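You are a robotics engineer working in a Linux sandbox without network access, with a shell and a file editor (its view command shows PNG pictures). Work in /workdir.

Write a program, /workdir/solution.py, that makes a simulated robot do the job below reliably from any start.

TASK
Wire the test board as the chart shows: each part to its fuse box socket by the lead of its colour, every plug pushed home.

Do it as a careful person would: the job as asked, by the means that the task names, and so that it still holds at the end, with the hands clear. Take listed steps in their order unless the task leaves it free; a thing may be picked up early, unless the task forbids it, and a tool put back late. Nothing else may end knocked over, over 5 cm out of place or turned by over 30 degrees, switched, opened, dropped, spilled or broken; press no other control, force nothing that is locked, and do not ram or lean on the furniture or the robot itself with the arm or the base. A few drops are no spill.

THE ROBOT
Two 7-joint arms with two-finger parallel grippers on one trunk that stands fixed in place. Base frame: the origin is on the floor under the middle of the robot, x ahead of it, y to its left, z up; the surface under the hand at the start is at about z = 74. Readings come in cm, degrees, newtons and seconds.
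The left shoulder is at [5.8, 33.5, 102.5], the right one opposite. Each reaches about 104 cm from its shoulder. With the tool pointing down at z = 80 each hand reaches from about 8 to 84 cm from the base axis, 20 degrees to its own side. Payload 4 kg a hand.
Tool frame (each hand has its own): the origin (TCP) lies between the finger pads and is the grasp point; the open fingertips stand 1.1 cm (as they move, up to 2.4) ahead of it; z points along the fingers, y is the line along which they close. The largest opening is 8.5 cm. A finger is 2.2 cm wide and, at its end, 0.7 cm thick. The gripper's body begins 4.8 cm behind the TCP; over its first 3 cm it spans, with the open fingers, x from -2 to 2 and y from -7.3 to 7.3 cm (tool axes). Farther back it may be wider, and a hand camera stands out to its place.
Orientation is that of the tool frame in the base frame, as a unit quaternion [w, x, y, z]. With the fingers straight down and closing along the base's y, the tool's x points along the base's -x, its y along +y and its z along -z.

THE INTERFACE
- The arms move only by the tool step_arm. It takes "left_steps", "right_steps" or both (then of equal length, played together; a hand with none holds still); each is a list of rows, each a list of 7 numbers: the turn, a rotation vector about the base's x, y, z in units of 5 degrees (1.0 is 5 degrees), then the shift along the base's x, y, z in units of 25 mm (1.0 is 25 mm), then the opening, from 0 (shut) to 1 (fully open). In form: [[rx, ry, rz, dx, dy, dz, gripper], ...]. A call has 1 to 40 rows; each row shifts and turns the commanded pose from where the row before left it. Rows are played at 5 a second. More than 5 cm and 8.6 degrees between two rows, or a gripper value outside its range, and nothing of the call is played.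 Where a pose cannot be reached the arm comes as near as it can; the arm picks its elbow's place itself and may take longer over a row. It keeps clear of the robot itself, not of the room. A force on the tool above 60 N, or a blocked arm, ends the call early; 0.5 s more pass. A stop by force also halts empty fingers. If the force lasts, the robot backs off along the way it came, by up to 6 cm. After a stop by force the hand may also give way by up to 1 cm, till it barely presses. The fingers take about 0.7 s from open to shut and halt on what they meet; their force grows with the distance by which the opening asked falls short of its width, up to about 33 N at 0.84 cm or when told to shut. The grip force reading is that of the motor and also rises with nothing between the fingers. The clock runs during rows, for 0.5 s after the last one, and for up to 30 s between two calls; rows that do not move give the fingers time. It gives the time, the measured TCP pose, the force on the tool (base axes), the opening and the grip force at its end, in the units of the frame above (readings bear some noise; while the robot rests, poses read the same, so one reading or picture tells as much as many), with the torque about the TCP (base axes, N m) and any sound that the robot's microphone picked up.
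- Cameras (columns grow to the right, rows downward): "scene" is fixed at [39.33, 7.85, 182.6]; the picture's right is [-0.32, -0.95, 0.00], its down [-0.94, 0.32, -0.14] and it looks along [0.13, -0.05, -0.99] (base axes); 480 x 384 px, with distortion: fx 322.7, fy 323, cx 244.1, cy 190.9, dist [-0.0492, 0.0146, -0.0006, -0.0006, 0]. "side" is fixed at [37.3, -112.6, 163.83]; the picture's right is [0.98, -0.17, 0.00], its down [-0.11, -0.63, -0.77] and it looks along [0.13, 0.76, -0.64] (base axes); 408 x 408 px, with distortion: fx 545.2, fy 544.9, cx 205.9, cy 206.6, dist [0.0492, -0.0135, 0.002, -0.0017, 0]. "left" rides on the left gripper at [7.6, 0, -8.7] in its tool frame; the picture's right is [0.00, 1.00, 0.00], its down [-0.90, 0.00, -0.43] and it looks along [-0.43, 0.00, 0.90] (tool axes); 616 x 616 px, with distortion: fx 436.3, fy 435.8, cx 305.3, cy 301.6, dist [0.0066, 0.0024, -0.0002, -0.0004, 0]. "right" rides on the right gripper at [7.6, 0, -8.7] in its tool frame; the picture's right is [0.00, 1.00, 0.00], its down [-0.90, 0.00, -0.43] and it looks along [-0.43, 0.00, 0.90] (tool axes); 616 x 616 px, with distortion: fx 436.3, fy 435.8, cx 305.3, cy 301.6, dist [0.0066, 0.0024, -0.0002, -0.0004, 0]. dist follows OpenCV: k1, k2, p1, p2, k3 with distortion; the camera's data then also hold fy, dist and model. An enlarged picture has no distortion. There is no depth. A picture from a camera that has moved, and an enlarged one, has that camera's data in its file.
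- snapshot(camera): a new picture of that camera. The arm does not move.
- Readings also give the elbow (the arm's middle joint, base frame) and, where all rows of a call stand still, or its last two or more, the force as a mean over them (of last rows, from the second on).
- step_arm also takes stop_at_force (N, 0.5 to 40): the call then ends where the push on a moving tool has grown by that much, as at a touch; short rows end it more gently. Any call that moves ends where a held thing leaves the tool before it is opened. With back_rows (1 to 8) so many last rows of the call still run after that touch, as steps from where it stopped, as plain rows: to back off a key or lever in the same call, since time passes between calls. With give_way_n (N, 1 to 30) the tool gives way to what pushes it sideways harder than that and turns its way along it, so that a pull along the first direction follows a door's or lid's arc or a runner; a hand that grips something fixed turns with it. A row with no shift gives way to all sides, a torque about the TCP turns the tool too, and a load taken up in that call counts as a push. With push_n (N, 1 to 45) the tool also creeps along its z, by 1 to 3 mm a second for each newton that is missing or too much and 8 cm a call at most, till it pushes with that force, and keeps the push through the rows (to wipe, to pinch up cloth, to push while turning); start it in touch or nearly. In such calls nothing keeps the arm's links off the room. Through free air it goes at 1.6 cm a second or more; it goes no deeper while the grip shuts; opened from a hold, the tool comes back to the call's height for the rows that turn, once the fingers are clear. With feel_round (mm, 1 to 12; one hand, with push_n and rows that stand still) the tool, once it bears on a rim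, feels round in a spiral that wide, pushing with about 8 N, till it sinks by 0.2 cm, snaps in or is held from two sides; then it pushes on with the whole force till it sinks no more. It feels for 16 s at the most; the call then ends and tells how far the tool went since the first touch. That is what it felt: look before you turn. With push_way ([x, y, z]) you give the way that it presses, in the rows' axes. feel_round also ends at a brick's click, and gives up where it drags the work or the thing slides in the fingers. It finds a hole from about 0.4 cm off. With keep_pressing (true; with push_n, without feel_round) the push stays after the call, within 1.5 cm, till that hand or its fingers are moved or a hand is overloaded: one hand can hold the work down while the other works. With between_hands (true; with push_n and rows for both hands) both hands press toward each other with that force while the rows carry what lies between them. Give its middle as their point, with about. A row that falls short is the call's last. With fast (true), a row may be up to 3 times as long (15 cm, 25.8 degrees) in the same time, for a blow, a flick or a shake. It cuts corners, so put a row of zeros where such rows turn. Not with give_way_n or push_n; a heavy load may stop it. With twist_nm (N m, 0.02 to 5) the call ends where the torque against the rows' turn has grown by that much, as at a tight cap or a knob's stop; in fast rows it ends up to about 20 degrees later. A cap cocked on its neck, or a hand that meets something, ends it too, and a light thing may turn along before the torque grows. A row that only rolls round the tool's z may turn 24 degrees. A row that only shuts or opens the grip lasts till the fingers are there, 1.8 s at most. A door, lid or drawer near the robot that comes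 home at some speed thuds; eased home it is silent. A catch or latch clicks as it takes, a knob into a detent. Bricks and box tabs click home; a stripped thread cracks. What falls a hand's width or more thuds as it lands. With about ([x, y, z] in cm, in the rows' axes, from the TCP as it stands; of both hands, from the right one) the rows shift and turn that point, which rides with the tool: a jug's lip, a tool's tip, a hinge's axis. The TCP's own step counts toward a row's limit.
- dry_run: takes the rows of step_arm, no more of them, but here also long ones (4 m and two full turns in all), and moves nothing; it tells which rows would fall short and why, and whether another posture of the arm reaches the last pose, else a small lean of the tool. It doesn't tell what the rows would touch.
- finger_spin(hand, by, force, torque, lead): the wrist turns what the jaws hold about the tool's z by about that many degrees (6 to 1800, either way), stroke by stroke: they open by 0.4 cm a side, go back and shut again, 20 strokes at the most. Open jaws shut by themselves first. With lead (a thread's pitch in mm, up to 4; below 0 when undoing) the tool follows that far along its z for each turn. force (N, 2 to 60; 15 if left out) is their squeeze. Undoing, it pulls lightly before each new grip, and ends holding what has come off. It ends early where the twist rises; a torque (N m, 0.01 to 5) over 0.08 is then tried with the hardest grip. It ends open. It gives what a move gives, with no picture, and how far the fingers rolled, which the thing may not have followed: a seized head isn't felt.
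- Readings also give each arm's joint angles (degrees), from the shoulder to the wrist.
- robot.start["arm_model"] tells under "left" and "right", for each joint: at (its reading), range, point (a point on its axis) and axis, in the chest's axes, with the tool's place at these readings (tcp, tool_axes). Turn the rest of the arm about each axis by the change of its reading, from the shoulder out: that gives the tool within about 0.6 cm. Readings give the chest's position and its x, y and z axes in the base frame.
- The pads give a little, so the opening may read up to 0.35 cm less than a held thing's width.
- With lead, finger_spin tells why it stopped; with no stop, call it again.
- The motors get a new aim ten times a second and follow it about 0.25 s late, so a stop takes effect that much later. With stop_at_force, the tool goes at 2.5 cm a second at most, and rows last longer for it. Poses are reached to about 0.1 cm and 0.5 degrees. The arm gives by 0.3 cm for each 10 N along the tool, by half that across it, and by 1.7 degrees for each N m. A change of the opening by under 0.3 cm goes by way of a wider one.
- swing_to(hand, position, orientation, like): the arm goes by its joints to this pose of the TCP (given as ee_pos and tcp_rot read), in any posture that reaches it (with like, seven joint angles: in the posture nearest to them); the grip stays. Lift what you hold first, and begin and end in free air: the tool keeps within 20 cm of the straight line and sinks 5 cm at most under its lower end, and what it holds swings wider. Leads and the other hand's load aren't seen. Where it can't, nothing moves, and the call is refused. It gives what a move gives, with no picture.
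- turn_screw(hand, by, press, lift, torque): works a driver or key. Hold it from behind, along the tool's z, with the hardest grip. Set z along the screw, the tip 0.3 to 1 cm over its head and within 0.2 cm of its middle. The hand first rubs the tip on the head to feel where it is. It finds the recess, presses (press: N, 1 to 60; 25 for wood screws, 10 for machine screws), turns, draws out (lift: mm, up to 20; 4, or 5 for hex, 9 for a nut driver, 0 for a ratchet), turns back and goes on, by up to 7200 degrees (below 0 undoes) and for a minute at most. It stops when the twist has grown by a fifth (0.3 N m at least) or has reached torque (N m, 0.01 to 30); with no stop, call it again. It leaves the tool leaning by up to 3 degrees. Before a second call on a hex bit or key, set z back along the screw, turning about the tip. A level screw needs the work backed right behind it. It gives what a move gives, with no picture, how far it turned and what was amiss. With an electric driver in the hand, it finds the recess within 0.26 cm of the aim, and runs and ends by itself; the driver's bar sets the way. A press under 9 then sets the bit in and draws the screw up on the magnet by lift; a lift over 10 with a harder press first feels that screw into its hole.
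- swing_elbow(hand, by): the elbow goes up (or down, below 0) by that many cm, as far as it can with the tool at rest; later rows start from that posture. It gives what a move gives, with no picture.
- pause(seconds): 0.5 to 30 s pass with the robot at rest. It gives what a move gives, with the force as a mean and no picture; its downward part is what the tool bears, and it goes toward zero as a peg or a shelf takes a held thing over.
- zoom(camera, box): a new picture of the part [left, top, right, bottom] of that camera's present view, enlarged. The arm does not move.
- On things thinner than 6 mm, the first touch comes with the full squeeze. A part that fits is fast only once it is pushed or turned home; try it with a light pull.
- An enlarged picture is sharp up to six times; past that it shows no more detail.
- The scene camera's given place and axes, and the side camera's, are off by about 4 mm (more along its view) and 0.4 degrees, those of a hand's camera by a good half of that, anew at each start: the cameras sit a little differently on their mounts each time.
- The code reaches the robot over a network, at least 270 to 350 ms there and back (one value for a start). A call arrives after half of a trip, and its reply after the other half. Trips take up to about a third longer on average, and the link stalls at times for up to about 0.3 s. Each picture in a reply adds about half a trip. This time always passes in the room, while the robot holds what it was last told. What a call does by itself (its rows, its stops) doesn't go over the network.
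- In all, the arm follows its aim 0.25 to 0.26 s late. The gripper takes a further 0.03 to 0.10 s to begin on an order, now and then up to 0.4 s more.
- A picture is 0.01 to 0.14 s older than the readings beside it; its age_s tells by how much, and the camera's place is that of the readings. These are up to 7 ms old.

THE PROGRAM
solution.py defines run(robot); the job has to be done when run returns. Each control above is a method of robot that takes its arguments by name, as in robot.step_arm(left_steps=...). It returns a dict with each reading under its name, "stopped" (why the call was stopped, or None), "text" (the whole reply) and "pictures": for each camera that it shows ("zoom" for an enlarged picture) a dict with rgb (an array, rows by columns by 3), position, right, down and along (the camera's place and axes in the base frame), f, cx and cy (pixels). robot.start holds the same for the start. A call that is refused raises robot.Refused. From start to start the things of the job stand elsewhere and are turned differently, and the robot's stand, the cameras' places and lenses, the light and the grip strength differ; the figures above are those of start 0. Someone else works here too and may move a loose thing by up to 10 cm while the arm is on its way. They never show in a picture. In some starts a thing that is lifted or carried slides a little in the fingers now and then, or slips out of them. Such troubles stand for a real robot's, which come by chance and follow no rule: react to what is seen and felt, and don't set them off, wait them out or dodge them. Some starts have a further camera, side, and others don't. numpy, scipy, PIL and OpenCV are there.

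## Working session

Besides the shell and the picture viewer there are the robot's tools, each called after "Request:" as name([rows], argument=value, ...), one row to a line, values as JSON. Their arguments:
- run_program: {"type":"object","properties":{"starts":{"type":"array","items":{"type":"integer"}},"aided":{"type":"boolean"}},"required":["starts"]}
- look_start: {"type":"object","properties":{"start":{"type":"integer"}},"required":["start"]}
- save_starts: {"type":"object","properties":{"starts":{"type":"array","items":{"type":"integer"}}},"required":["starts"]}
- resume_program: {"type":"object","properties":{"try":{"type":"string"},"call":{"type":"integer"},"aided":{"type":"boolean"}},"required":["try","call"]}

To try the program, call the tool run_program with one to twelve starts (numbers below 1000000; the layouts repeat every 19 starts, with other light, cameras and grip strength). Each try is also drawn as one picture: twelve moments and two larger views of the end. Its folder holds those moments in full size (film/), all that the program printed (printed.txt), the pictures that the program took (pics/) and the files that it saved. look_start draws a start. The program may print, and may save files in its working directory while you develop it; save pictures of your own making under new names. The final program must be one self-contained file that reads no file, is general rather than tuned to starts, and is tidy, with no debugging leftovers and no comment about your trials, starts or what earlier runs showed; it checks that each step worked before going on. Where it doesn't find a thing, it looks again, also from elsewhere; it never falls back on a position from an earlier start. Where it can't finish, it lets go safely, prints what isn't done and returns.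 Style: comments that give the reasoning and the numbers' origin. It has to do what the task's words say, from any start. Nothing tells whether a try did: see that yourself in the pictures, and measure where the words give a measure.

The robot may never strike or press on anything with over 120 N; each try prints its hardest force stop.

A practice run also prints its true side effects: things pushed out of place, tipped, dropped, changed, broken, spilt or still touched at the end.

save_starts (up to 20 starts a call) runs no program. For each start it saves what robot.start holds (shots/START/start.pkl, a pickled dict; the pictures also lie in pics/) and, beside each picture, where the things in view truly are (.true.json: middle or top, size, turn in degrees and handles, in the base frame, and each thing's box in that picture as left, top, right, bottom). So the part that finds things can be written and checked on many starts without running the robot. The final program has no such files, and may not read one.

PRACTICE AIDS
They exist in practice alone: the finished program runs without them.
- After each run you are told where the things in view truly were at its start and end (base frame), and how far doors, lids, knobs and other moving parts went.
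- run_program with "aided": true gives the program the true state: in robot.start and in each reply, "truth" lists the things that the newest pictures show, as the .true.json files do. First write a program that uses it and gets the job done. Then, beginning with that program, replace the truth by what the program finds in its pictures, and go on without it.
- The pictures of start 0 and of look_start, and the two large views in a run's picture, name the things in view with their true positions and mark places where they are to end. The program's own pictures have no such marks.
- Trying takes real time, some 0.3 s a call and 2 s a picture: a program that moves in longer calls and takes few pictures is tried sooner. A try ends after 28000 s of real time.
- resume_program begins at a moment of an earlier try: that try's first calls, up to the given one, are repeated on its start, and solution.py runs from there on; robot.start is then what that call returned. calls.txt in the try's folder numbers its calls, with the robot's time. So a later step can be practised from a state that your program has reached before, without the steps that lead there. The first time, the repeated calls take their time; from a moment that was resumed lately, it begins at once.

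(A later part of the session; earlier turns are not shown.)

```bash
cd /workdir; python3 -c "
import pickle,json,numpy as np
for i in range(19):
    d=pickle.load(open(f'shots/{i}/start.pkl','rb'))
    P=d['pictures']
    print(i,d['left_ee_pos'],d['left_tcp_rot'],d['right_ee_pos'],d['right_tcp_rot'],d['chest position'],list(P), P['scene']['position'], P['left']['f'])
    print('   J',d['left_joint angles'],d['right_joint angles'])
    T={}
    for c in ['scene','left','right','side']:
        try: t=json.load(open(f'shots/{i}/pics/000_{c}.true.json'))
        except: continue
        for o in t['things']: T[(o['name'],tuple(o['centre']))]=o
    print('   ',' | '.join(f\"{k[0].split()[0][:3]} {k[1][0]:.0f},{k[1][1]:.0f},{k[1][2]:.1f} {o.get('yaw'):.0f}\" for k,o in sorted(T.items()) if 'plug' in k[0]))
    x=set(k[0] for k in T if 'plug' not in k[0] and 'lead' not in k[0])
    if x: print(x)
"
```

```text
0 [49.6, 22.25, 100.4] [0.0, 0.0, 1.0, 0.0] [51.16, -18.35, 99.95] [0.0, 0.0, 1.0, 0.0] [-0.01, -0.0, 102.49] ['scene', 'right', 'left', 'side'] [ 39.33   7.85 182.6 ] 436.3
   J [-26.5, 38.9, -71.9, 86.6, 37.1, 81.5, 132.8] [-10.7, 32.4, -47.7, 82.3, 24.1, 75.9, 141.6]
    blu 47,-1,74.6 -2 | blu 48,33,74.6 177 | gre 42,-42,74.6 164 | gre 51,-9,74.6 -15 | ora 41,-8,74.6 -2 | ora 43,27,74.6 176 | red 46,-50,74.6 177 | red 47,-15,74.6 -2 | yel 52,-1,74.6 -1 | yel 53,33,74.6 178
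1 [45.75, 29.27, 109.76] [0.0, 0.0, 1.0, 0.001] [44.54, -11.47, 104.95] [0.0, 0.0, 1.0, 0.0] [0.01, 0.0, 102.47] ['scene', 'right', 'left', 'side'] [ 71.08   6.97 184.21] 436.3
   J [133.2, -42.3, 78.3, 85.1, 42.3, 101.5, 131.4] [7.1, 21.7, -32.3, 82.5, 11.6, 79.2, 140.3]
    blu 42,4,74.6 -3 | blu 44,38,74.6 176 | gre 46,-3,74.6 7 | gre 50,-37,74.6 -174 | ora 36,28,74.6 180 | ora 36,-7,74.6 1 | red 43,-11,74.6 5 | red 45,-45,74.6 -177 | yel 47,10,74.6 -8 | yel 52,44,74.6 170
2 [53.21, 11.04, 101.78] [0.0, 0.0, 1.0, 0.0] [50.71, -36.86, 99.71] [0.001, -0.001, 1.0, 0.0] [-0.01, 0.01, 102.48] ['scene', 'right', 'left', 'side'] [ 28.98   6.52 187.18] 436.3
   J [7.5, 33.9, -32.0, 70.0, 17.4, 80.7, 142.1] [39.4, 36.7, 76.1, 90.6, -36.0, 81.2, -140.2]
    blu 37,-7,74.6 -1 | blu 50,23,74.7 134 | gre 42,-20,74.6 10 | gre 48,-54,74.6 -172 | ora 38,38,74.6 -177 | ora 40,4,74.6 10 | red 37,-20,74.6 6 | red 40,-54,74.6 -175 | yel 45,28,74.6 -178 | yel 46,-6,74.6 3
{'wiring chart'}
3 [42.44, 33.95, 107.45] [0.001, -0.001, 1.0, 0.0] [45.44, -6.98, 100.91] [0.001, 0.001, 1.0, 0.0] [0.01, -0.01, 102.49] ['scene', 'right', 'left', 'side'] [ 37.81   4.14 185.41] 436.3
   J [-57.3, 33.7, -92.9, 91.5, 33.7, 90.3, 144.0] [19.2, 25.8, -21.8, 82.2, 9.8, 73.8, 138.1]
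    blu 41,47,74.6 -178 | blu 42,13,74.6 3 | gre 37,-35,74.6 177 | gre 39,-1,74.6 -2 | ora 36,44,74.6 -178 | ora 37,10,74.6 3 | red 46,-37,74.6 173 | red 50,-3,74.6 -6 | yel 40,39,74.7 -160 | yel 46,5,74.6 11
4 [45.93, 29.07, 103.08] [0.001, -0.001, 1.0, 0.0] [51.64, -16.91, 99.02] [0.0, 0.0, 1.0, 0.0] [-0.0, -0.01, 102.48] ['scene', 'right', 'left', 'side'] [ 20.91  22.89 179.43] 436.3
   J [-41.7, 31.1, -74.7, 91.8, 30.3, 80.6, 143.8] [-6.8, 32.9, -44.0, 81.6, 23.1, 74.7, 141.4]
    blu 48,12,74.6 166 | blu 55,46,74.6 -8 | gre 41,-40,74.6 162 | gre 52,-8,74.6 -17 | ora 40,41,74.6 -176 | ora 42,7,74.6 5 | red 45,-29,74.6 178 | red 46,5,74.6 -1 | yel 50,1,74.6 178 | yel 51,36,74.6 -1
5 [47.82, 25.81, 103.1] [0.0, 0.0, 1.0, 0.0] [44.37, -12.11, 107.51] [0.0, 0.0, 1.0, 0.0] [0.0, -0.01, 102.48] ['scene', 'right', 'left', 'side'] [ 21.37  -5.44 184.  ] 436.3
   J [-18.4, 21.5, -40.1, 88.1, 14.1, 75.5, 156.8] [11.0, 19.3, -25.3, 79.7, 8.2, 82.8, 144.0]
    blu 38,8,74.6 0 | blu 39,42,74.6 179 | gre 44,-10,74.6 1 | gre 45,-44,74.6 180 | ora 30,38,74.6 -179 | ora 31,4,74.6 2 | red 32,-33,74.6 158 | red 44,-1,74.6 -20 | yel 42,9,74.6 -4 | yel 45,43,74.6 175
6 [46.27, 28.57, 102.64] [0.001, -0.001, 1.0, 0.0] [44.99, -9.49, 108.57] [0.0, 0.0, 1.0, 0.0] [0.01, -0.0, 102.46] ['scene', 'right', 'left', 'side'] [ 60.51   2.3  185.66] 436.3
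   J [-40.2, 31.4, -73.7, 91.8, 30.6, 80.0, 143.2] [14.2, 21.8, -25.9, 74.3, 9.4, 85.9, 140.9]
    blu 30,-1,74.6 -9 | blu 36,32,74.6 170 | gre 42,-6,74.6 4 | gre 44,-40,74.6 -177 | ora 34,10,74.7 3 | red 32,-37,74.6 170 | red 37,-4,74.6 -9 | yel 40,4,74.6 -10 | yel 46,38,74.6 169
7 [47.14, 27.09, 104.78] [0.001, -0.001, 1.0, 0.0] [43.04, -16.13, 108.26] [0.0, 0.0, 1.0, 0.0] [-0.0, 0.01, 102.48] ['scene', 'right', 'left', 'side'] [ 10.93   9.55 215.11] 436.3
   J [137.1, -44.6, 83.6, 90.1, 44.5, 94.3, 128.2] [-7.8, 18.2, -44.7, 83.5, 12.7, 83.5, 143.1]
    blu 34,-1,74.6 0 | blu 35,34,74.6 179 | gre 46,-10,74.6 14 | gre 54,-44,74.6 -167 | ora 39,41,74.6 -178 | ora 40,6,74.6 3 | red 47,-1,74.6 12 | red 54,-34,74.7 -156 | yel 46,8,74.6 -14 | yel 54,41,74.6 158
8 [51.15, 18.37, 102.59] [0.0, 0.0, 1.0, 0.0] [43.04, -16.21, 109.63] [0.0, 0.0, 1.0, 0.0] [0.0, 0.0, 102.47] ['scene', 'right', 'left', 'side'] [ 11.63 -10.33 179.77] 436.3
   J [-5.6, 28.5, -38.3, 79.1, 17.6, 78.4, 147.2] [-8.2, 17.9, -45.4, 81.3, 12.7, 86.0, 143.3]
    blu 37,-0,74.6 -2 | blu 38,34,74.6 177 | gre 32,-6,74.6 3 | gre 34,-40,74.6 -179 | ora 40,44,74.6 7 | ora 42,10,74.6 175 | red 31,-33,74.6 151 | red 40,-0,74.6 -2 | yel 44,-10,74.6 -2 | yel 45,25,74.6 178
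{'wiring chart'}
9 [47.67, 26.1, 104.16] [0.0, 0.0, 1.0, 0.0] [43.5, -14.89, 107.73] [0.0, 0.0, 1.0, 0.0] [0.0, 0.01, 102.5] ['scene', 'right', 'left', 'side'] [ 23.78  16.14 184.89] 436.3
   J [-8.5, 18.1, -24.4, 87.4, 7.6, 76.1, 163.4] [-4.1, 19.2, -42.2, 82.7, 12.8, 83.0, 141.9]
    blu 36,40,74.6 -178 | blu 38,6,74.6 4 | gre 43,-11,74.6 8 | gre 47,-46,74.6 -173 | ora 33,-4,74.6 -2 | ora 34,31,74.6 177 | red 33,-35,74.6 166 | red 40,-2,74.6 -12 | yel 43,10,74.6 -7 | yel 48,44,74.6 172
10 [52.21, 15.06, 99.01] [0.0, 0.0, 1.0, 0.0] [48.04, -25.44, 103.24] [0.0, 0.0, 1.0, 0.0] [-0.01, 0.0, 102.49] ['scene', 'right', 'left', 'side'] [ 26.28   2.26 184.33] 436.3
   J [1.8, 31.6, -32.3, 79.3, 17.0, 73.9, 145.0] [-32.4, 32.9, -70.7, 87.0, 31.2, 82.1, 140.4]
    blu 41,-1,74.6 -4 | blu 44,33,74.6 175 | gre 50,-8,74.6 2 | gre 51,-42,74.6 -180 | ora 37,-11,74.6 -1 | ora 38,23,74.6 177 | red 35,-39,74.6 179 | red 36,-5,74.6 0 | yel 49,34,74.6 -180 | yel 49,-0,74.6 1
11 [47.35, 55.35, 104.49] [0.0, 0.0, 1.0, 0.0] [37.57, -1.61, 108.55] [0.0, 0.0, 1.0, 0.0] [0.02, -0.01, 102.49] ['scene', 'right', 'left', 'side'] [ 25.4   21.53 184.3 ] 436.3
   J [-3.2, 25.1, 39.9, 79.3, -15.9, 81.3, -137.2] [43.9, 18.4, -1.1, 77.0, 0.3, 84.7, 135.0]
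    blu 33,15,74.6 0 | blu 42,48,74.6 159 | gre 36,-28,74.6 175 | gre 39,6,74.6 -3 | ora 25,43,74.6 -178 | ora 27,9,74.6 3 | red 28,-31,74.6 175 | red 31,4,74.6 -4 | yel 37,51,74.6 166 | yel 40,17,74.6 19
12 [43.63, 14.52, 105.53] [0.0, 0.0, 1.0, 0.0] [48.64, -24.23, 103.69] [0.0, 0.0, 1.0, 0.0] [0.02, 0.01, 102.48] ['scene', 'right', 'left', 'side'] [ 16.93  -3.24 176.69] 436.3
   J [-1.2, 19.5, -38.3, 85.6, 12.1, 79.1, 142.2] [-29.2, 32.8, -68.5, 84.8, 30.5, 83.0, 140.2]
    blu 40,26,74.6 -13 | blu 41,-8,74.6 -176 | gre 56,-41,74.6 179 | gre 56,-7,74.6 -1 | ora 42,4,74.6 -12 | ora 42,38,74.6 178 | red 48,-38,74.6 177 | red 49,-3,74.6 -2 | yel 53,2,74.6 1 | yel 53,37,74.6 179
13 [50.37, 47.05, 106.19] [0.0, 0.0, 1.0, 0.0] [37.49, -3.11, 103.39] [0.0, 0.0, 1.0, 0.0] [-0.02, -0.01, 102.49] ['scene', 'right', 'left', 'side'] [  9.32   3.64 180.81] 436.3
   J [16.6, 27.6, 56.7, 78.1, -22.9, 86.1, -141.6] [39.1, 18.3, -5.8, 86.8, 1.9, 75.0, 134.9]
    blu 38,20,74.6 0 | blu 39,54,74.6 178 | gre 32,-21,74.6 171 | gre 38,13,74.6 -8 | ora 31,9,74.6 -4 | ora 34,43,74.6 174 | red 39,-2,74.6 17 | red 48,-35,74.6 -165 | yel 43,11,74.6 -4 | yel 45,46,74.6 175
14 [49.8, 21.71, 106.16] [0.0, 0.0, 1.0, 0.0] [51.89, -16.03, 102.01] [0.0, -0.001, 1.0, 0.002] [-0.02, -0.01, 102.48] ['scene', 'right', 'left', 'side'] [ 36.78  -1.9  185.05] 436.3
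   J [-10.7, 24.3, -39.0, 78.4, 15.1, 82.6, 152.2] [-3.9, 31.4, -41.0, 76.8, 20.2, 79.1, 143.4]
    blu 49,13,74.6 -8 | blu 54,47,74.6 171 | gre 37,-5,74.6 16 | gre 47,-38,74.6 -164 | ora 35,39,74.6 -176 | ora 38,4,74.6 6 | red 41,-38,74.6 0 | red 45,-4,74.6 174 | yel 44,6,74.6 -8 | yel 50,40,74.6 171
{'wiring chart'}
15 [52.9, 33.65, 99.08] [0.0, -0.001, 1.0, 0.0] [44.65, -10.97, 109.32] [0.0, 0.0, 1.0, 0.0] [-0.01, 0.01, 102.49] ['scene', 'right', 'left', 'side'] [ 25.34  24.81 182.49] 436.3
   J [-36.9, 38.9, -64.6, 84.2, 35.3, 79.1, 150.5] [13.5, 20.0, -23.9, 75.2, 8.0, 86.5, 143.3]
    blu 33,-2,74.6 -12 | blu 40,31,74.6 167 | gre 43,-2,74.7 8 | gre 47,-36,74.7 -178 | ora 35,6,74.6 -19 | ora 47,39,74.6 160 | red 37,-45,74.7 164 | red 47,-12,75.0 -11 | yel 40,44,74.6 -179 | yel 42,10,74.6 1
16 [45.31, 7.81, 108.6] [0.0, 0.0, 1.0, 0.0] [47.93, -25.64, 108.03] [0.001, 0.0, 1.0, 0.0] [-0.02, -0.01, 102.48] ['scene', 'right', 'left', 'side'] [ 27.7  -13.3  182.84] 436.3
   J [20.5, 22.7, -19.2, 71.9, 7.3, 86.5, 141.3] [-30.8, 28.1, -66.4, 80.2, 25.7, 87.8, 146.1]
    blu 46,-2,74.6 178 | blu 46,32,74.6 -1 | gre 42,-51,74.6 178 | gre 43,-16,74.6 0 | ora 31,-16,74.6 -4 | ora 34,18,74.6 173 | red 32,-9,74.6 2 | red 35,-43,74.6 -176 | yel 36,-7,74.6 161 | yel 44,26,74.6 -9
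17 [41.49, 19.82, 108.08] [0.001, -0.001, 1.0, 0.0] [43.07, -16.12, 107.97] [0.0, 0.0, 1.0, 0.0] [-0.0, 0.02, 102.49] ['scene', 'right', 'left', 'side'] [ 50.82 -18.97 182.36] 436.3
   J [-4.1, 11.3, -30.0, 89.1, 5.7, 81.0, 153.7] [-7.7, 18.2, -44.5, 84.0, 12.7, 83.0, 143.1]
    blu 60,25,74.6 -176 | blu 61,-10,74.6 2 | gre 56,-10,74.6 4 | gre 58,-44,74.6 -177 | ora 49,1,74.6 -2 | ora 51,36,74.6 177 | red 46,-42,74.6 174 | red 49,-8,74.6 -5 | yel 59,4,74.6 -6 | yel 63,38,74.6 172
18 [51.11, 18.4, 102.6] [0.0, 0.0, 1.0, 0.0] [47.21, -26.96, 101.78] [0.001, 0.0, 1.0, 0.0] [-0.03, 0.01, 102.48] ['scene', 'right', 'left', 'side'] [ 38.77 -26.58 184.57] 436.3
   J [-3.9, 27.8, -35.1, 79.1, 15.9, 78.0, 148.6] [-38.1, 38.9, -81.6, 90.9, 38.7, 84.0, 134.1]
    blu 46,29,74.6 -178 | blu 48,-6,74.6 4 | gre 52,-18,74.6 6 | gre 55,-52,74.6 -175 | ora 42,33,74.6 -180 | ora 43,-1,74.6 2 | red 41,-17,74.6 14 | red 49,-50,74.6 -167 | yel 54,-8,74.6 -1 | yel 55,26,74.6 178
```

```bash
cd /workdir; python3 -c "
import cv2,numpy as np
for n,rng in enumerate([[2,4,8],[10,15,16]]):
    ims=[]
    for i in rng:
        a=[cv2.imread(f'shots/{i}/pics/000_{c}.png') for c in ['right','left']]
        cv2.putText(a[0],str(i),(5,30),0,1,(0,255,255),2)
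        ims.append(np.vstack(a))
    cv2.imwrite(f'v/h{n}.png',np.hstack(ims))
"; grep -h -o '{"name": "wiring chart[^}]*}' shots/*/pics/*.true.json
```

```text
{"name": "wiring chart", "centre": [92.1, -7.7, 87.3], "size": [42.0, 19.3, 26.5], "yaw": -89.0, "tilt": 0, "foot_top_z": [74.0, 100.5], "box": [-13, 451, 248, 619]}
{"name": "wiring chart", "centre": [92.1, -7.7, 87.3], "size": [42.0, 19.3, 26.5], "yaw": -89.0, "tilt": 0, "foot_top_z": [74.0, 100.5], "box": [169, 466, 543, 618]}
{"name": "wiring chart", "centre": [92.1, -7.7, 87.3], "size": [42.0, 19.3, 26.5], "yaw": -89.0, "tilt": 0, "foot_top_z": [74.0, 100.5], "box": [237, -9, 415, 110]}
{"name": "wiring chart", "centre": [92.1, -7.7, 87.3], "size": [42.0, 19.3, 26.5], "yaw": -89.0, "tilt": 0, "foot_top_z": [74.0, 100.5], "box": [181, 285, 415, 416]}
{"name": "wiring chart", "centre": [88.4, -2.2, 87.3], "size": [42.0, 19.3, 26.5], "yaw": -92.0, "tilt": 0, "foot_top_z": [74.0, 100.5], "box": [-13, 433, 397, 619]}
{"name": "wiring chart", "centre": [88.4, -2.2, 87.3], "size": [42.0, 19.3, 26.5], "yaw": -92.0, "tilt": 0, "foot_top_z": [74.0, 100.5], "box": [412, 460, 623, 619]}
{"name": "wiring chart", "centre": [88.4, -2.2, 87.3], "size": [42.0, 19.3, 26.5], "yaw": -92.0, "tilt": 0, "foot_top_z": [74.0, 100.5], "box": [94, -9, 255, 111]}
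{"name": "wiring chart", "centre": [88.4, -2.2, 87.3], "size": [42.0, 19.3, 26.5], "yaw": -92.0, "tilt": 0, "foot_top_z": [74.0, 100.5], "box": [-6, 222, 154, 419]}
{"name": "wiring chart", "centre": [87.5, 1.1, 87.3], "size": [42.0, 19.3, 26.5], "yaw": -88.0, "tilt": 0, "foot_top_z": [74.0, 100.5], "box": [-13, 434, 345, 619]}
{"name": "wiring chart", "centre": [87.5, 1.1, 87.3], "size": [42.0, 19.3, 26.5], "yaw": -88.0, "tilt": 0, "foot_top_z": [74.0, 100.5], "box": [274, 443, 582, 618]}
{"name": "wiring chart", "centre": [87.5, 1.1, 87.3], "size": [42.0, 19.3, 26.5], "yaw": -88.0, "tilt": 0, "foot_top_z": [74.0, 100.5], "box": [228, -9, 393, 123]}
{"name": "wiring chart", "centre": [87.5, 1.1, 87.3], "size": [42.0, 19.3, 26.5], "yaw": -88.0, "tilt": 0, "foot_top_z": [74.0, 100.5], "box": [254, 51, 410, 223]}
```

View /workdir/v/h0.png

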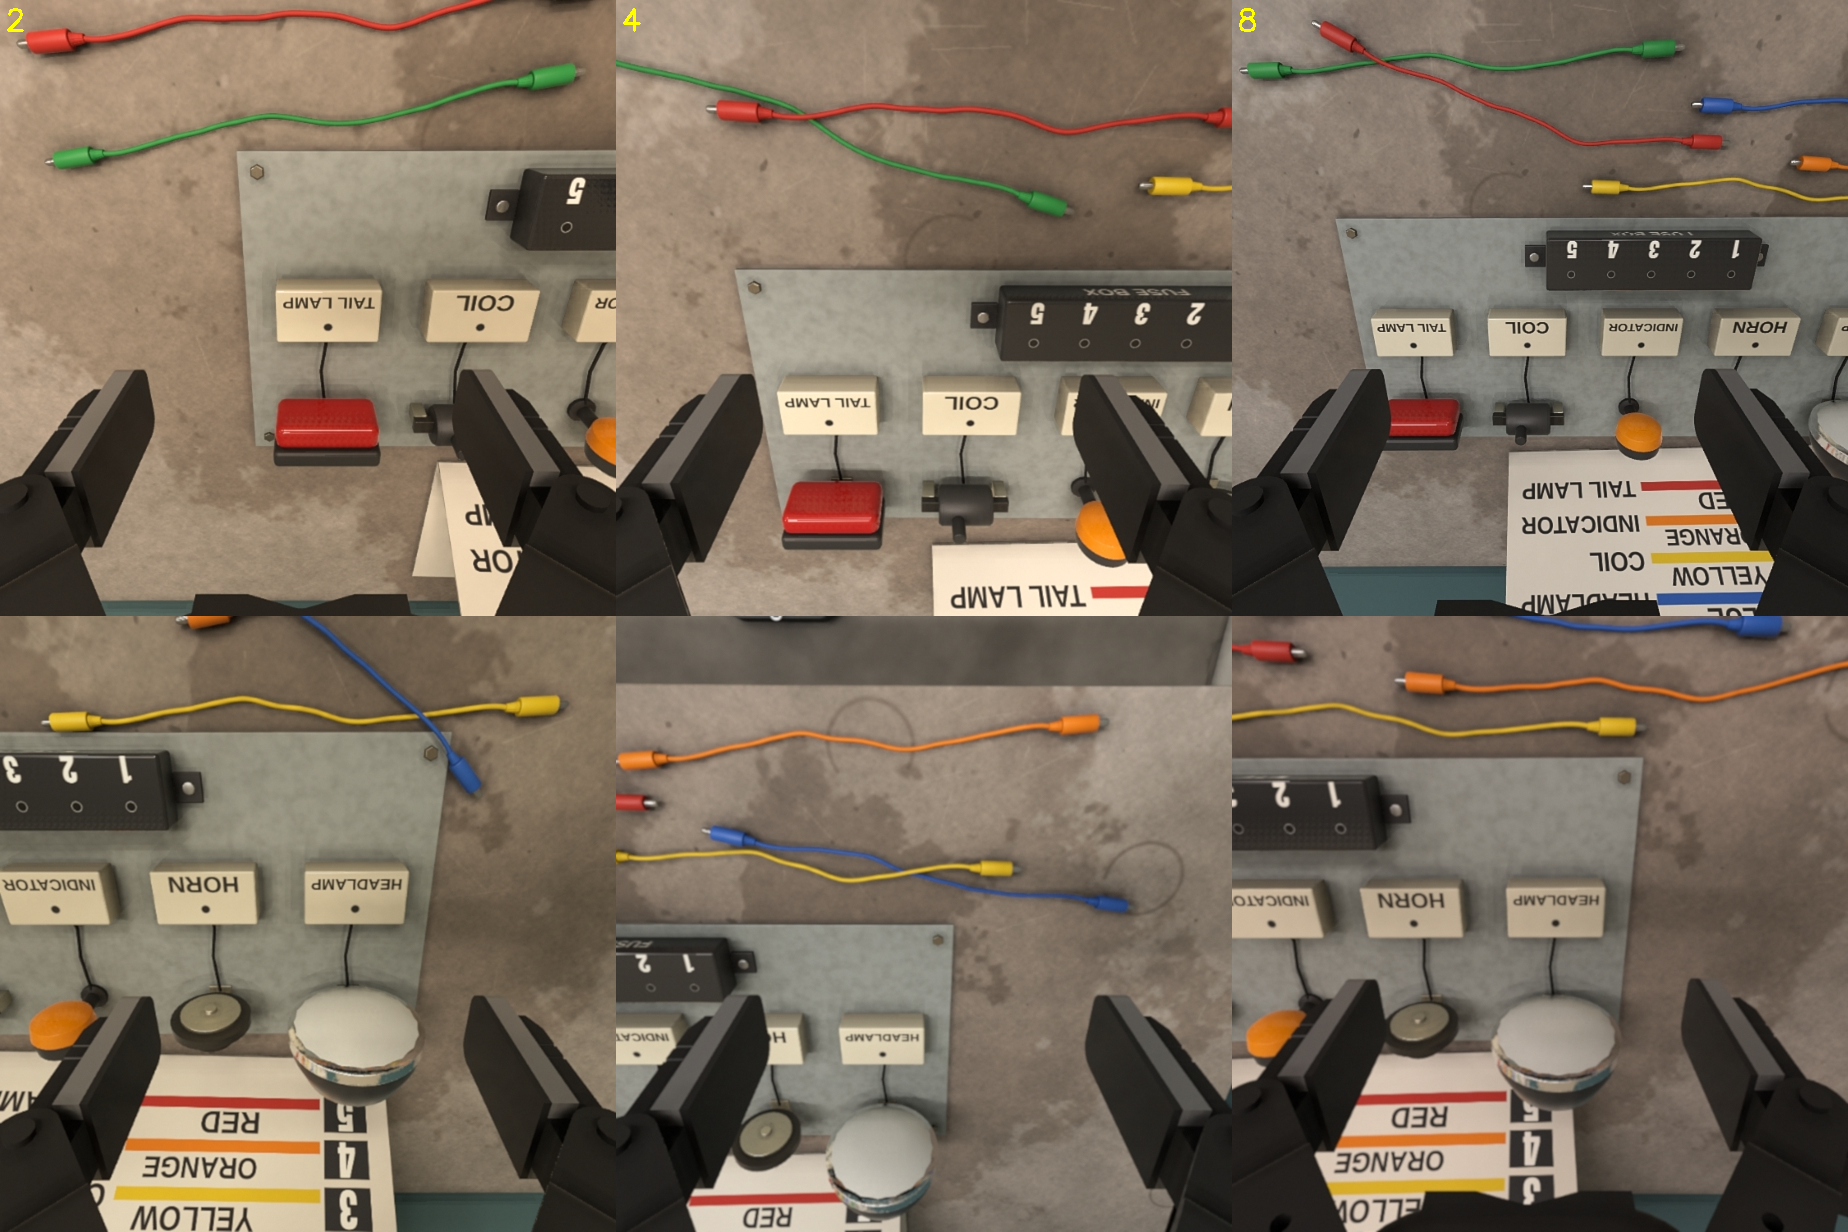

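View /workdir/v/h1.png

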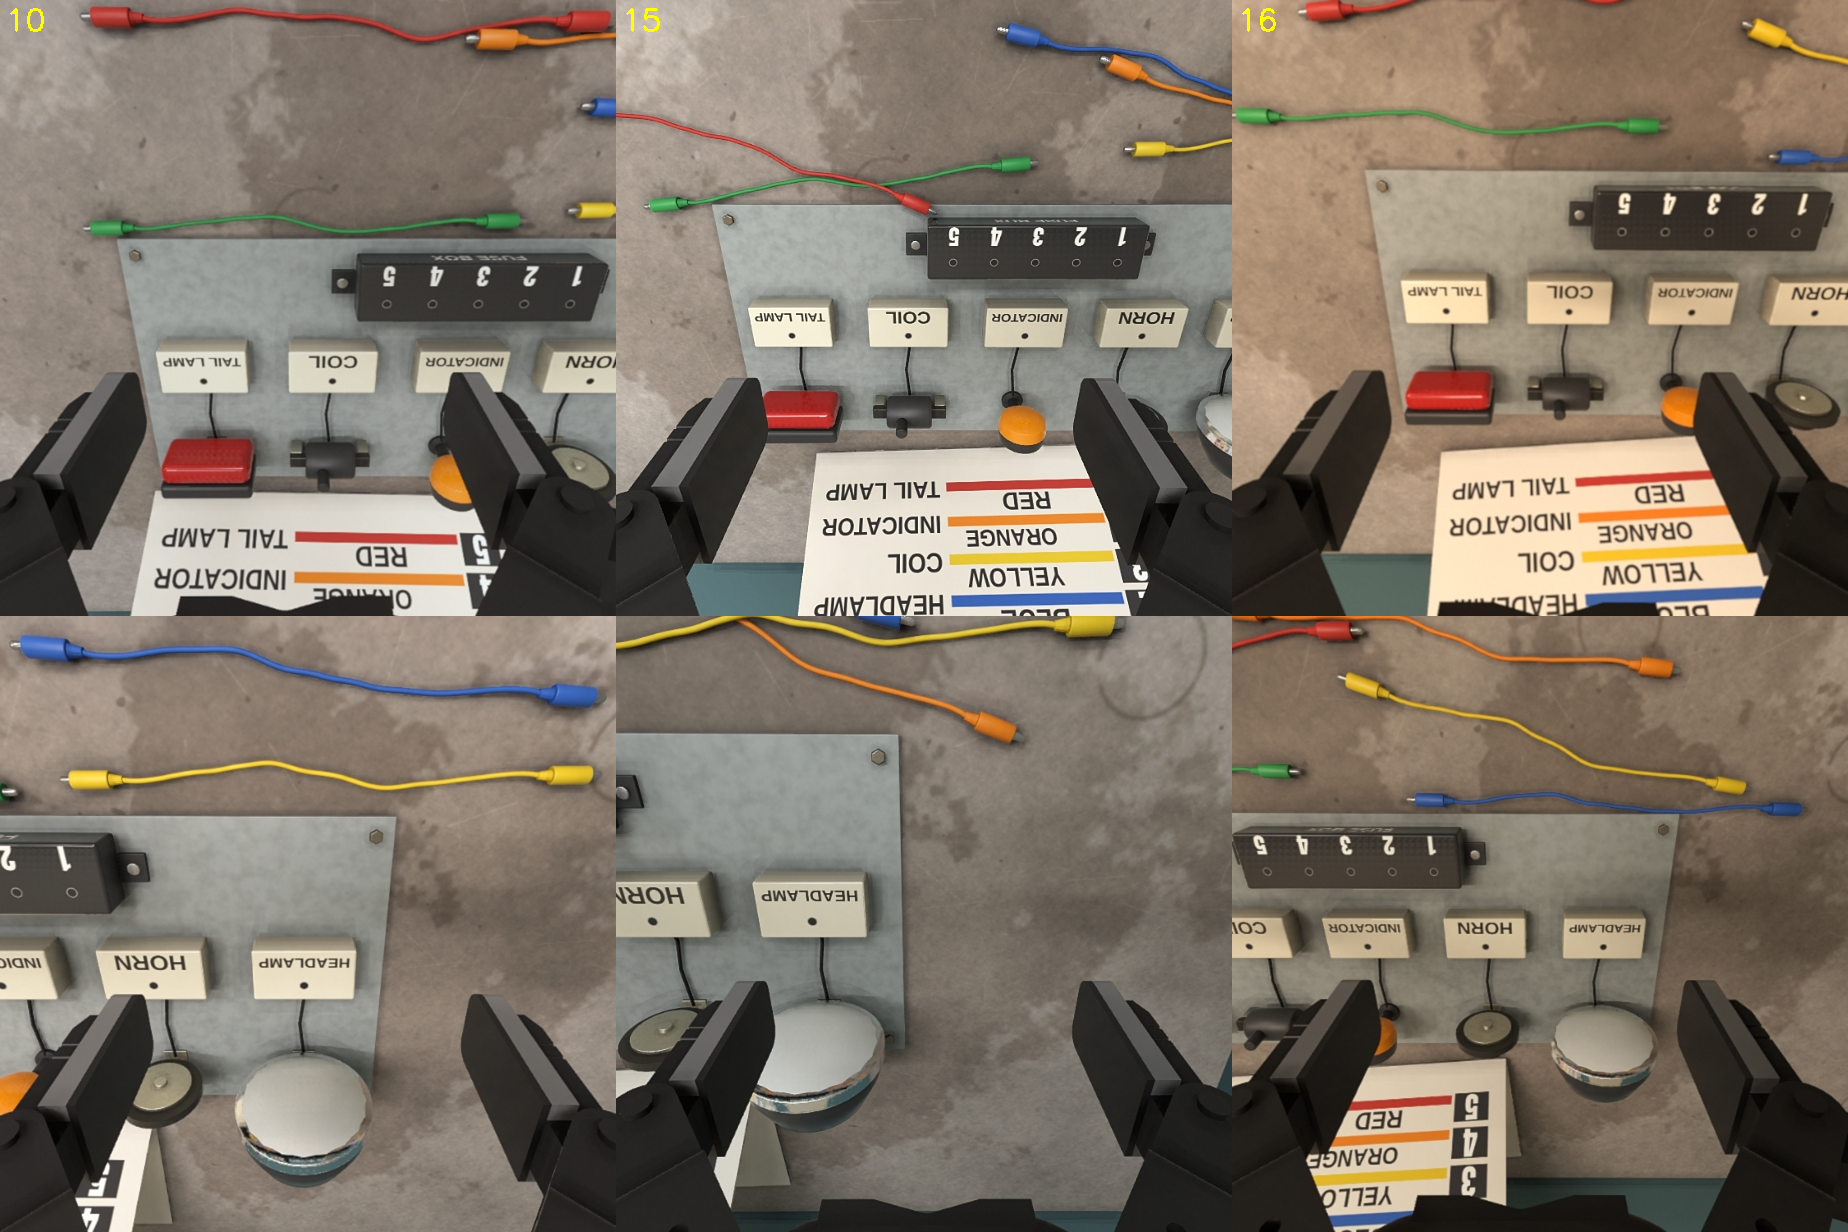

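```bash
mkdir -p /workdir/dev && cd /workdir && cat > dev/base.py <<'EOF'
import numpy as np, cv2, pickle, time
from scipy.spatial.transform import Rotation as Rot
np.set_printoptions(precision=2, suppress=True, linewidth=150)
def unit(v):
    v=np.asarray(v,float); return v/np.linalg.norm(v)
def q2m(q): return Rot.from_quat([q[1],q[2],q[3],q[0]]).as_matrix()
def m2q(R):
    x,y,z,w=Rot.from_matrix(R).as_quat(); return [float(w),float(x),float(y),float(z)]
def rot(axis,deg): return Rot.from_rotvec(unit(axis)*np.radians(deg)).as_matrix()
DOWN=np.diag([-1.,1,-1])
class Bot:
    def __init__(s,robot):
        s.r=robot; s.last=robot.start; s.grip={h:min(1,robot.start[h+'_grip_width']/8.5) for h in('left','right')}; s.n=0
    def pose(s,h): return np.array(s.last[h+'_ee_pos'],float), q2m(s.last[h+'_tcp_rot'])
    def call(s,name,**kw):
        r=getattr(s.r,name)(**kw)
        if 'left_ee_pos' in r: s.last=r
        return r
    def rows(s,h,p,R,g,cm=3.5,deg=7,frm=None):
        p0,R0=frm or s.pose(h)
        rv=np.degrees(Rot.from_matrix(R@R0.T).as_rotvec()); d=np.asarray(p)-p0
        n=int(max(1,np.ceil(np.linalg.norm(d)/cm),np.ceil(np.linalg.norm(rv)/deg)))
        return [[*map(float,rv/5/n),*map(float,d/2.5/n),float(g)]]*n
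    def go(s,h,p,R=None,g=None,cm=3.5,deg=7,still=0,**kw):
        if R is None: R=s.pose(h)[1]
        if g is not None: s.grip[h]=g
        rows=s.rows(h,p,R,s.grip[h],cm,deg)+[[0.]*6+[float(s.grip[h])]]*still
        for i in range(0,len(rows),40):
            r=s.call('step_arm',**{h+'_steps':rows[i:i+40]},**kw)
            if r['stopped']: break
        pp,RR=s.pose(h)
        print('go',h,np.asarray(p),'err',pp-p,'%.2f'%np.degrees(Rot.from_matrix(RR@R.T).magnitude()),'F',r[h+'_ft_force'],'w',r[h+'_grip_width'],'J',r[h+'_joint angles'],r['stopped'],list(r.get('pictures',{})))
        return r
    def snap(s,cam,tag=None,box=None):
        r=s.call('snapshot',camera=cam) if box is None else s.call('zoom',camera=cam,box=[int(b) for b in box])
        pic=r['pictures'][cam if box is None else 'zoom']
        if tag:
            pickle.dump((pic,{k:v for k,v in s.last.items() if k!='pictures'}),open(tag+'.pkl','wb'))
            cv2.imwrite(tag+'.png',pic['rgb'][...,::-1])
        return pic
EOF
cat > dev/e1.py <<'EOF'
def run(robot):
    b=Bot(robot)
    r=b.go('left',[45,45,105],DOWN); print(r['text']); print(r.keys())
    r=b.go('right',[68,-4,112],DOWN); print(r['text'])
    b.snap('right','a0'); print(b.last['text'])
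    for i,(p,R) in enumerate([([72,-4,105],rot([0,1,0],25)@DOWN),([66,-18,92],DOWN),([66,-2,90],DOWN),([66,14,94],DOWN),([52,-4,90],rot([0,1,0],-35)@DOWN),([60,-4,98],rot([0,0,1],90)@DOWN)]):
        b.go('right',p,R,still=2); b.snap('right','a%d'%(i+1))
    b.go('right',[47.3,-15.3,82],rot([0,1,0],25)@DOWN,still=2)
    b.snap('right','p0')
    z=b.snap('right','p1',[205,280,405,480]); print({k:v for k,v in z.items() if k!='rgb'},z['rgb'].shape, b.last['text'])
    # look at the other hand
    b.go('left',[50,22,95],DOWN,g=0.2,still=4)
    b.go('right',[50,-5,98],rot([1,0,0],80)@rot([0,0,1],-90)@DOWN,still=2)
    b.snap('right','g0')
    b.go('left',[50,22,95],rot([0,0,1],-90)@DOWN,g=0.2,still=4)
    b.snap('right','g1')
    b.go('left',[50,22,95],rot([0,0,1],-90)@DOWN,g=0.45,still=4)
    b.snap('right','g2')
    r=robot.dry_run(left_steps=[[0,0,0,30,0,0,1]]); print(r)
EOF
cat dev/base.py dev/e1.py > solution.py; pip list 2>/dev/null | head -40
```

```text
(no output)
```

Request:
run_program(starts=[0])

```text
start 0: the program ran to its end; ended at 43 s after 26 calls; force stops 0; side effects: none; picture: runs/002_start0/film.png
truly, at the start (base frame, cm): blue lead middle [47.8, 16.3, 74.3]; blue bullet plug middle [48.5, 33.4, 74.6], turned 177.0 degrees; blue bullet plug middle [47.2, -0.9, 74.6], turned -2.0 degrees; green lead middle [46.7, -25.8, 74.4]; green bullet plug middle [51.0, -9.2, 74.6], turned -15.0 degrees; green bullet plug middle [41.9, -42.3, 74.6], turned 164.0 degrees; orange lead middle [42.0, 9.5, 74.3]; orange bullet plug middle [42.9, 26.7, 74.6], turned 176.0 degrees; orange bullet plug middle [41.2, -7.7, 74.6], turned -2.0 degrees; yellow lead middle [52.5, 16.0, 74.3]; yellow bullet plug middle [52.9, 33.2, 74.6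], turned 178.0 degrees; yellow bullet plug middle [52.1, -1.2, 74.6], turned -1.0 degrees; red lead middle [46.7, -32.5, 74.3]; red bullet plug middle [47.3, -15.3, 74.6], turned -2.0 degrees; red bullet plug middle [45.9, -49.6, 74.6], turned 177.0 degrees
truly, at the end (base frame, cm): blue lead middle [47.8, 16.3, 74.3]; blue bullet plug middle [48.5, 33.4, 74.6], turned 177.0 degrees; blue bullet plug middle [47.2, -0.9, 74.6], turned -2.0 degrees; green lead middle [46.7, -25.8, 74.4]; green bullet plug middle [51.0, -9.2, 74.6], turned -15.0 degrees; green bullet plug middle [41.9, -42.3, 74.6], turned 164.0 degrees; orange lead middle [42.0, 9.5, 74.3]; orange bullet plug middle [42.9, 26.7, 74.6], turned 176.0 degrees; orange bullet plug middle [41.2, -7.7, 74.6], turned -2.0 degrees; yellow lead middle [52.5, 16.0, 74.3]; yellow bullet plug middle [52.9, 33.2, 74.6], turned 178.0 degrees; yellow bullet plug middle [52.1, -1.2, 74.6], turned -1.0 degrees; red lead middle [46.7, -32.5, 74.3]; red bullet plug middle [47.3, -15.3, 74.6], turned -2.0 degrees; red bullet plug middle [45.9, -49.6, 74.6], turned 177.0 degrees
]
go right [66 14 94] err [-0.19 -9.16 -2.32] 0.16 F [0.3, 0.1, -0.1] w 8.52 J [32.1, 73.9, -18.9, 1.1, 18.7, 104.8, 147.5] None []
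go right [52 -4 90] err [ 0.22 -0.07  0.22] 0.20 F [0.3, -0.5, 0.3] w 8.52 J [56.7, 28.8, 15.8, 111.4, 49.7, 21.6, 91.7] None []
go right [60 -4 98] err [-1.89  0.11 -2.01] 23.64 F [0.2, 0.3, -0.5] w 8.52 J [1.8, 79.3, -116.8, 70.7, 94.5, 111.4, 175.5] None []
go right [ 47.3 -15.3  82. ] err [-0.12  0.01  0.06] 0.23 F [-0.2, -0.5, 0.5] w 8.52 J [-12.8, 79.7, -85.3, 76.3, 56.6, 99.3, 115.8] None []
{'position': array([ 43.84, -15.38,  93.22]), 'right': array([-0.,  1., -0.]), 'down': array([1.  , 0.  , 0.01]), 'along': array([ 0.01, -0.  , -1.  ]), 'f': 1343.5, 'cx': 308.8, 'cy': 66.6, 'age_s': 0.082} (616, 616, 3) t: 27.9
left_ee_pos: [44.92, 45.07, 105.1]
left_tcp_rot: [0.0, 0.0, 1.0, 0.0]
left_ft_force: [0.2, 1.2, 0.4]
left_mean force: [0.06, -0.08, 0.28]
left_torque: [-0.02, 0.02, -0.03]
left_grip_width: 8.55
left_finger_force: 0.1
left_joint angles: [-65.1, 36.4, -83.9, 87.9, 36.2, 88.1, 161.3]
left_elbow: [15.46, 55.77, 136.61]
right_ee_pos: [47.18, -15.29, 82.06]
right_tcp_rot: [-0.216, 0.0, 0.976, -0.002]
right_ft_force: [-0.2, -0.5, 0.5]
right_mean force: [-0.22, 0.0, -0.27]
right_torque: [-0.01, 0.02, 0.03]
right_grip_width: 8.52
right_finger_force: 0.0
right_joint angles: [-12.8, 79.7, -85.3, 76.3, 56.6, 99.3, 115.8]
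right_elbow: [46.12, -43.3, 110.69]
right joints allow a turn about the tool's z of: [360.0, -60.0]
chest position: [-0.01, -0.0, 102.49]
chest axes: [[1.0, 0.0, 0.0], [0.0, 1.0, 0.0], [0.0, 0.0, 1.0]]
go left [50 22 95] err [ 0.13  0.01 -0.02] 0.16 F [0.8, 0.0, 0.5] w 1.7 J [-24.7, 42.2, -68.0, 91.5, 40.2, 74.3, 130.3] None []
go right [50 -5 98] err [ 0.15 -0.24 -0.13] 0.26 F [0.1, 0.3, -0.3] w 8.52 J [-44.3, 93.8, -92.9, 105.9, 28.6, 31.7, 65.9] None []
go left [50 22 95] err [-0.21 -0.07 -0.17] 17.00 F [-0.6, 0.2, 0.0] w 1.7 J [-20.9, 79.6, -118.8, 92.8, 76.9, 117.2, 175.2] None []
go left [50 22 95] err [-0.24 -0.18 -0.06] 16.58 F [-0.4, -0.1, 0.2] w 3.9 J [-20.7, 79.4, -118.7, 92.7, 76.8, 117.3, 175.5] None []
{'stopped': None, 'text': 'left hand would fall short: row 1 (row 1: joint 6, 7 at its end (1 is at the shoulder); short by 74.8 cm and 0.0 degrees; no clear posture reaches the last pose from here)', 'left hand would fall short': 'row 1 (row 1: joint 6, 7 at its end (1 is at the shoulder); short by 74.8 cm and 0.0 degrees; no clear posture reaches the last pose from here)', 'pictures': {}}
```

```bash
cd /workdir/runs/002_start0; ls . film pics; head -c 5000 printed.txt; cat calls.txt | cut -c1-150 | head -12
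```

```text
.:
a0.pkl
a0.png
a1.pkl
a1.png
a2.pkl
a2.png
a3.pkl
a3.png
a4.pkl
a4.png
a5.pkl
a5.png
a6.pkl
a6.png
calls.txt
film
film.png
g0.pkl
g0.png
g1.pkl
g1.png
g2.pkl
g2.png
p0.pkl
p0.png
p1.pkl
p1.png
pics
printed.txt
solution.py

film:
00_0s.png
01_5s.png
02_5s.png
03_11s.png
04_16s.png
05_16s.png
06_24s.png
07_24s.png
08_32s.png
09_40s.png
10_40s.png
11_43s.png

pics:
000_left.json
000_left.png
000_right.json
000_right.png
000_scene.json
000_scene.png
000_side.json
000_side.png
004_right.json
004_right.png
006_right.json
006_right.png
008_right.json
008_right.png
011_right.json
011_right.png
013_right.json
013_right.png
016_right.json
016_right.png
019_right.json
019_right.png
021_right.json
021_right.png
022_zoom.json
022_zoom.png
026_right.json
026_right.png
029_right.json
029_right.png
031_right.json
031_right.png
go left [ 45  45 105] err [-0.09  0.08  0.09] 0.36 F [0.0, 0.6, -0.8] w 8.55 J [-65.4, 36.6, -84.1, 87.9, 36.1, 88.0, 161.4] None []
t: 2.1
left_ee_pos: [44.91, 45.08, 105.09]
left_tcp_rot: [0.001, 0.0, 1.0, -0.003]
left_ft_force: [0.0, 0.6, -0.8]
left_torque: [-0.02, -0.02, 0.0]
left_grip_width: 8.55
left_finger_force: 0.0
left_joint angles: [-65.4, 36.6, -84.1, 87.9, 36.1, 88.0, 161.4]
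left_elbow: [15.35, 55.61, 136.55]
right_ee_pos: [51.16, -18.36, 99.94]
right_tcp_rot: [0.0, 0.0, 1.0, 0.0]
right_ft_force: [-0.7, 0.3, -0.5]
right_torque: [-0.01, 0.04, 0.0]
right_grip_width: 8.52
right_finger_force: 0.0
right_joint angles: [-10.7, 32.4, -47.7, 82.3, 24.1, 75.9, 141.6]
right_elbow: [27.43, -37.76, 137.98]
left joints allow a turn about the tool's z of: [40.0, -360.0]
chest position: [-0.01, -0.0, 102.49]
chest axes: [[1.0, 0.0001, 0.0], [-0.0001, 1.0, 0.0], [0.0, 0.0, 1.0]]
dict_keys(['stopped', 'text', 't', 'left_ee_pos', 'left_tcp_rot', 'left_ft_force', 'left_torque', 'left_grip_width', 'left_finger_force', 'left_joint angles', 'left_elbow', 'right_ee_pos', 'right_tcp_rot', 'right_ft_force', 'right_torque', 'right_grip_width', 'right_finger_force', 'right_joint angles', 'right_elbow', "left joints allow a turn about the tool's z of", 'chest position', 'chest axes', 'pictures'])
go right [ 68  -4 112] err [-4.22 -3.66 -2.89] 0.11 F [0.6, -0.2, 0.9] w 8.52 J [22.7, 57.6, -23.4, 5.2, 22.3, 117.6, 155.0] None []
t: 5.4
left_ee_pos: [44.92, 45.08, 105.1]
left_tcp_rot: [0.0, 0.0, 1.0, 0.0]
left_ft_force: [0.0, 0.1, -0.2]
left_torque: [0.03, 0.04, 0.01]
left_grip_width: 8.55
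left_finger_force: 0.1
left_joint angles: [-65.1, 36.5, -83.9, 87.9, 36.2, 88.1, 161.3]
left_elbow: [15.46, 55.77, 136.61]
right_ee_pos: [63.78, -7.66, 109.11]
right_tcp_rot: [0.001, 0.0, 1.0, 0.0]
right_ft_force: [0.6, -0.2, 0.9]
right_torque: [0.01, 0.01, 0.0]
right_grip_width: 8.52
right_finger_force: 0.2
right_joint angles: [22.7, 57.6, -23.4, 5.2, 22.3, 117.6, 155.0]
right_elbow: [38.92, -19.84, 125.37]
right hand out of reach, approached as far as the arm can: row 7 (row 7: joint 6 at its end (1 is at the shoulder); short by 3.1 cm and 0.0 degrees)
right joints allow a turn about the tool's z of: [330.0, -20.0]
chest position: [-0.01, -0.0, 102.49]
chest axes: [[1.0, 0.0, 0.0], [0.0, 1.0, 0.0], [0.0, 0.0, 1.0]]
t: 5.4
left_ee_pos: [44.92, 45.08, 105.1]
left_tcp_rot: [0.0, 0.0, 1.0, 0.0]
left_ft_force: [0.0, 0.1, -0.2]
left_torque: [0.03, 0.04, 0.01]
left_grip_width: 8.55
left_finger_force: 0.1
left_joint angles: [-65.1, 36.5, -83.9, 87.9, 36.2, 88.1, 161.3]
left_elbow: [15.46, 55.77, 136.61]
right_ee_pos: [63.78, -7.66, 109.11]
right_tcp_rot: [0.001, 0.0, 1.0, 0.0]
right_ft_force: [0.6, -0.2, 0.9]
right_torque: [0.01, 0.01, 0.0]
right_grip_width: 8.52
right_finger_force: 0.2
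right_joint angles: [22.7, 57.6, -23.4, 5.2, 22.3, 117.6, 155.0]
right_elbow: [38.92, -19.84, 125.37]
right hand out of reach, approached as far as the arm can: row 7 (row 7: joint 6 at its end (1 is at the shoulder); short by 3.1 cm and 0.0 degrees)
right joints allow a turn about the tool's z of: [330.0, -20.0]
chest position: [-0.01, -0.0, 102.49]
chest axes: [[1.0, 0.0, 0.0], [0.0, 1.0, 0.0], [0.0, 0.0, 1.0]]
go right [ 72  -4 105] err [-8.22 -3.66  4.11] 25.11 F [-0.7, 0.3, 0.9] w 8.52 J [22.6, 57.6, -23.4, 5.2, 22.3, 117.6, 155.0] None []
go right [ 66 -18  92] err [-0.11  0.07 -0.17] 0.00 F [0.6, -0.1, -0.7] w 8.52 J [5.0, 50.1, -22.1, 55.7, 17.2, 77.0, 156.4] None []
go right [66 -2 90] err [ 0.03  0.06 -0.02] 0.00 F [0.0, 0.6, -0.2] w 8.52 J [21.9, 61.1, -20.8, 34.9, 18.2, 85.9, 146.4] None []
go right [66 14 94] err [-0.19 -9.16 -2.32] 0.16 F [0.3, 0.1, -0.1] w 8.52 J [32.1, 73.9, -18.9, 1.1, 18.7, 104.8, 147.5] None []
go right [52 -4 90] err [ 0.22 -0.07  0.22] 0.20 F [0.3, -0.5, 0.3] w 8.52 J [56.7, 28.8, 15.8, 111.4, 49.7, 21.6, 91.7] None []
go right [60 -4 98] err [-1.89  0.11 -2.01] 23.64 F [0.2, 0.3, -0.5] w 8.52 J [1.8, 79.3, -116.8, 70.7, 94.5, 111.4, 175.5] None []
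go right [ 47.3 -15.3  82. ] err [-0.12  0.01  0.06] 0.23 F [-0.2, -0.5, 0.5] w 8.52 J [-12.8, 79.7, -85.3, 76.3, 56.6, 99.3, 115.8] None []
{'position': array([ 43.84, -15.38,  93.22]), 'right': array([-0.,  1., -0.]), 'down': array([1.  , 0.  , 0.01]), 'along': array([ 0.01, -0.  , -1.  ]), 'f': 1343.5, 'cx': 308.8, 'cy': 66.6, 'age_s': 0.082} (616, 616, 3) t: 27.9
left_ee_pos: [44.92, 45.07, 105.1]
left_tcp_rot: [0.0, 0.0, 1.0, 0.0]
left_ft_force: [0.2, 1.2, 0.4]
left_mean force: [0.06, -0.08, 0.28]
left_torque: [-0.02, 0.02, -0.03]
left_grip_width: 8.55
left_finger_force: 0.1
left_joint angles: [-65.1, 36.4, -83.9, 87.9, 36.2, 88.1, 161.3]
left_elbow: [15.46, 55.77, 136.61]
right_ee_pos: [47.18, -15.29, 82.06]
right_tcp_rot: [-0.216, 0.0, 0.976, -0.002]
right_ft_force: [-0.2, -0.5, 0.5]
right_mean force: [-0.22, 0.0, -0.27]
right_torque: [-0.01, 0.02, 0.03]
right_grip_width: 8.52
right_finger_force: 0.0
right_joint angles: [-12.8, 79.7, -85.3, 76.3, 56.6, 99.3, 115.8]
right_elbo1 2.1 s step_arm
2 5.4 s step_arm
3 5.7 s snapshot
4 7.0 s step_arm
5 7.3 s snapshot
6 10.2 s step_arm
7 10.5 s snapshot
8 12.9 s step_arm
9 13.3 s snapshot
10 15.4 s step_arm
11 15.7 s snapshot
12 19.6 s step_arm
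```

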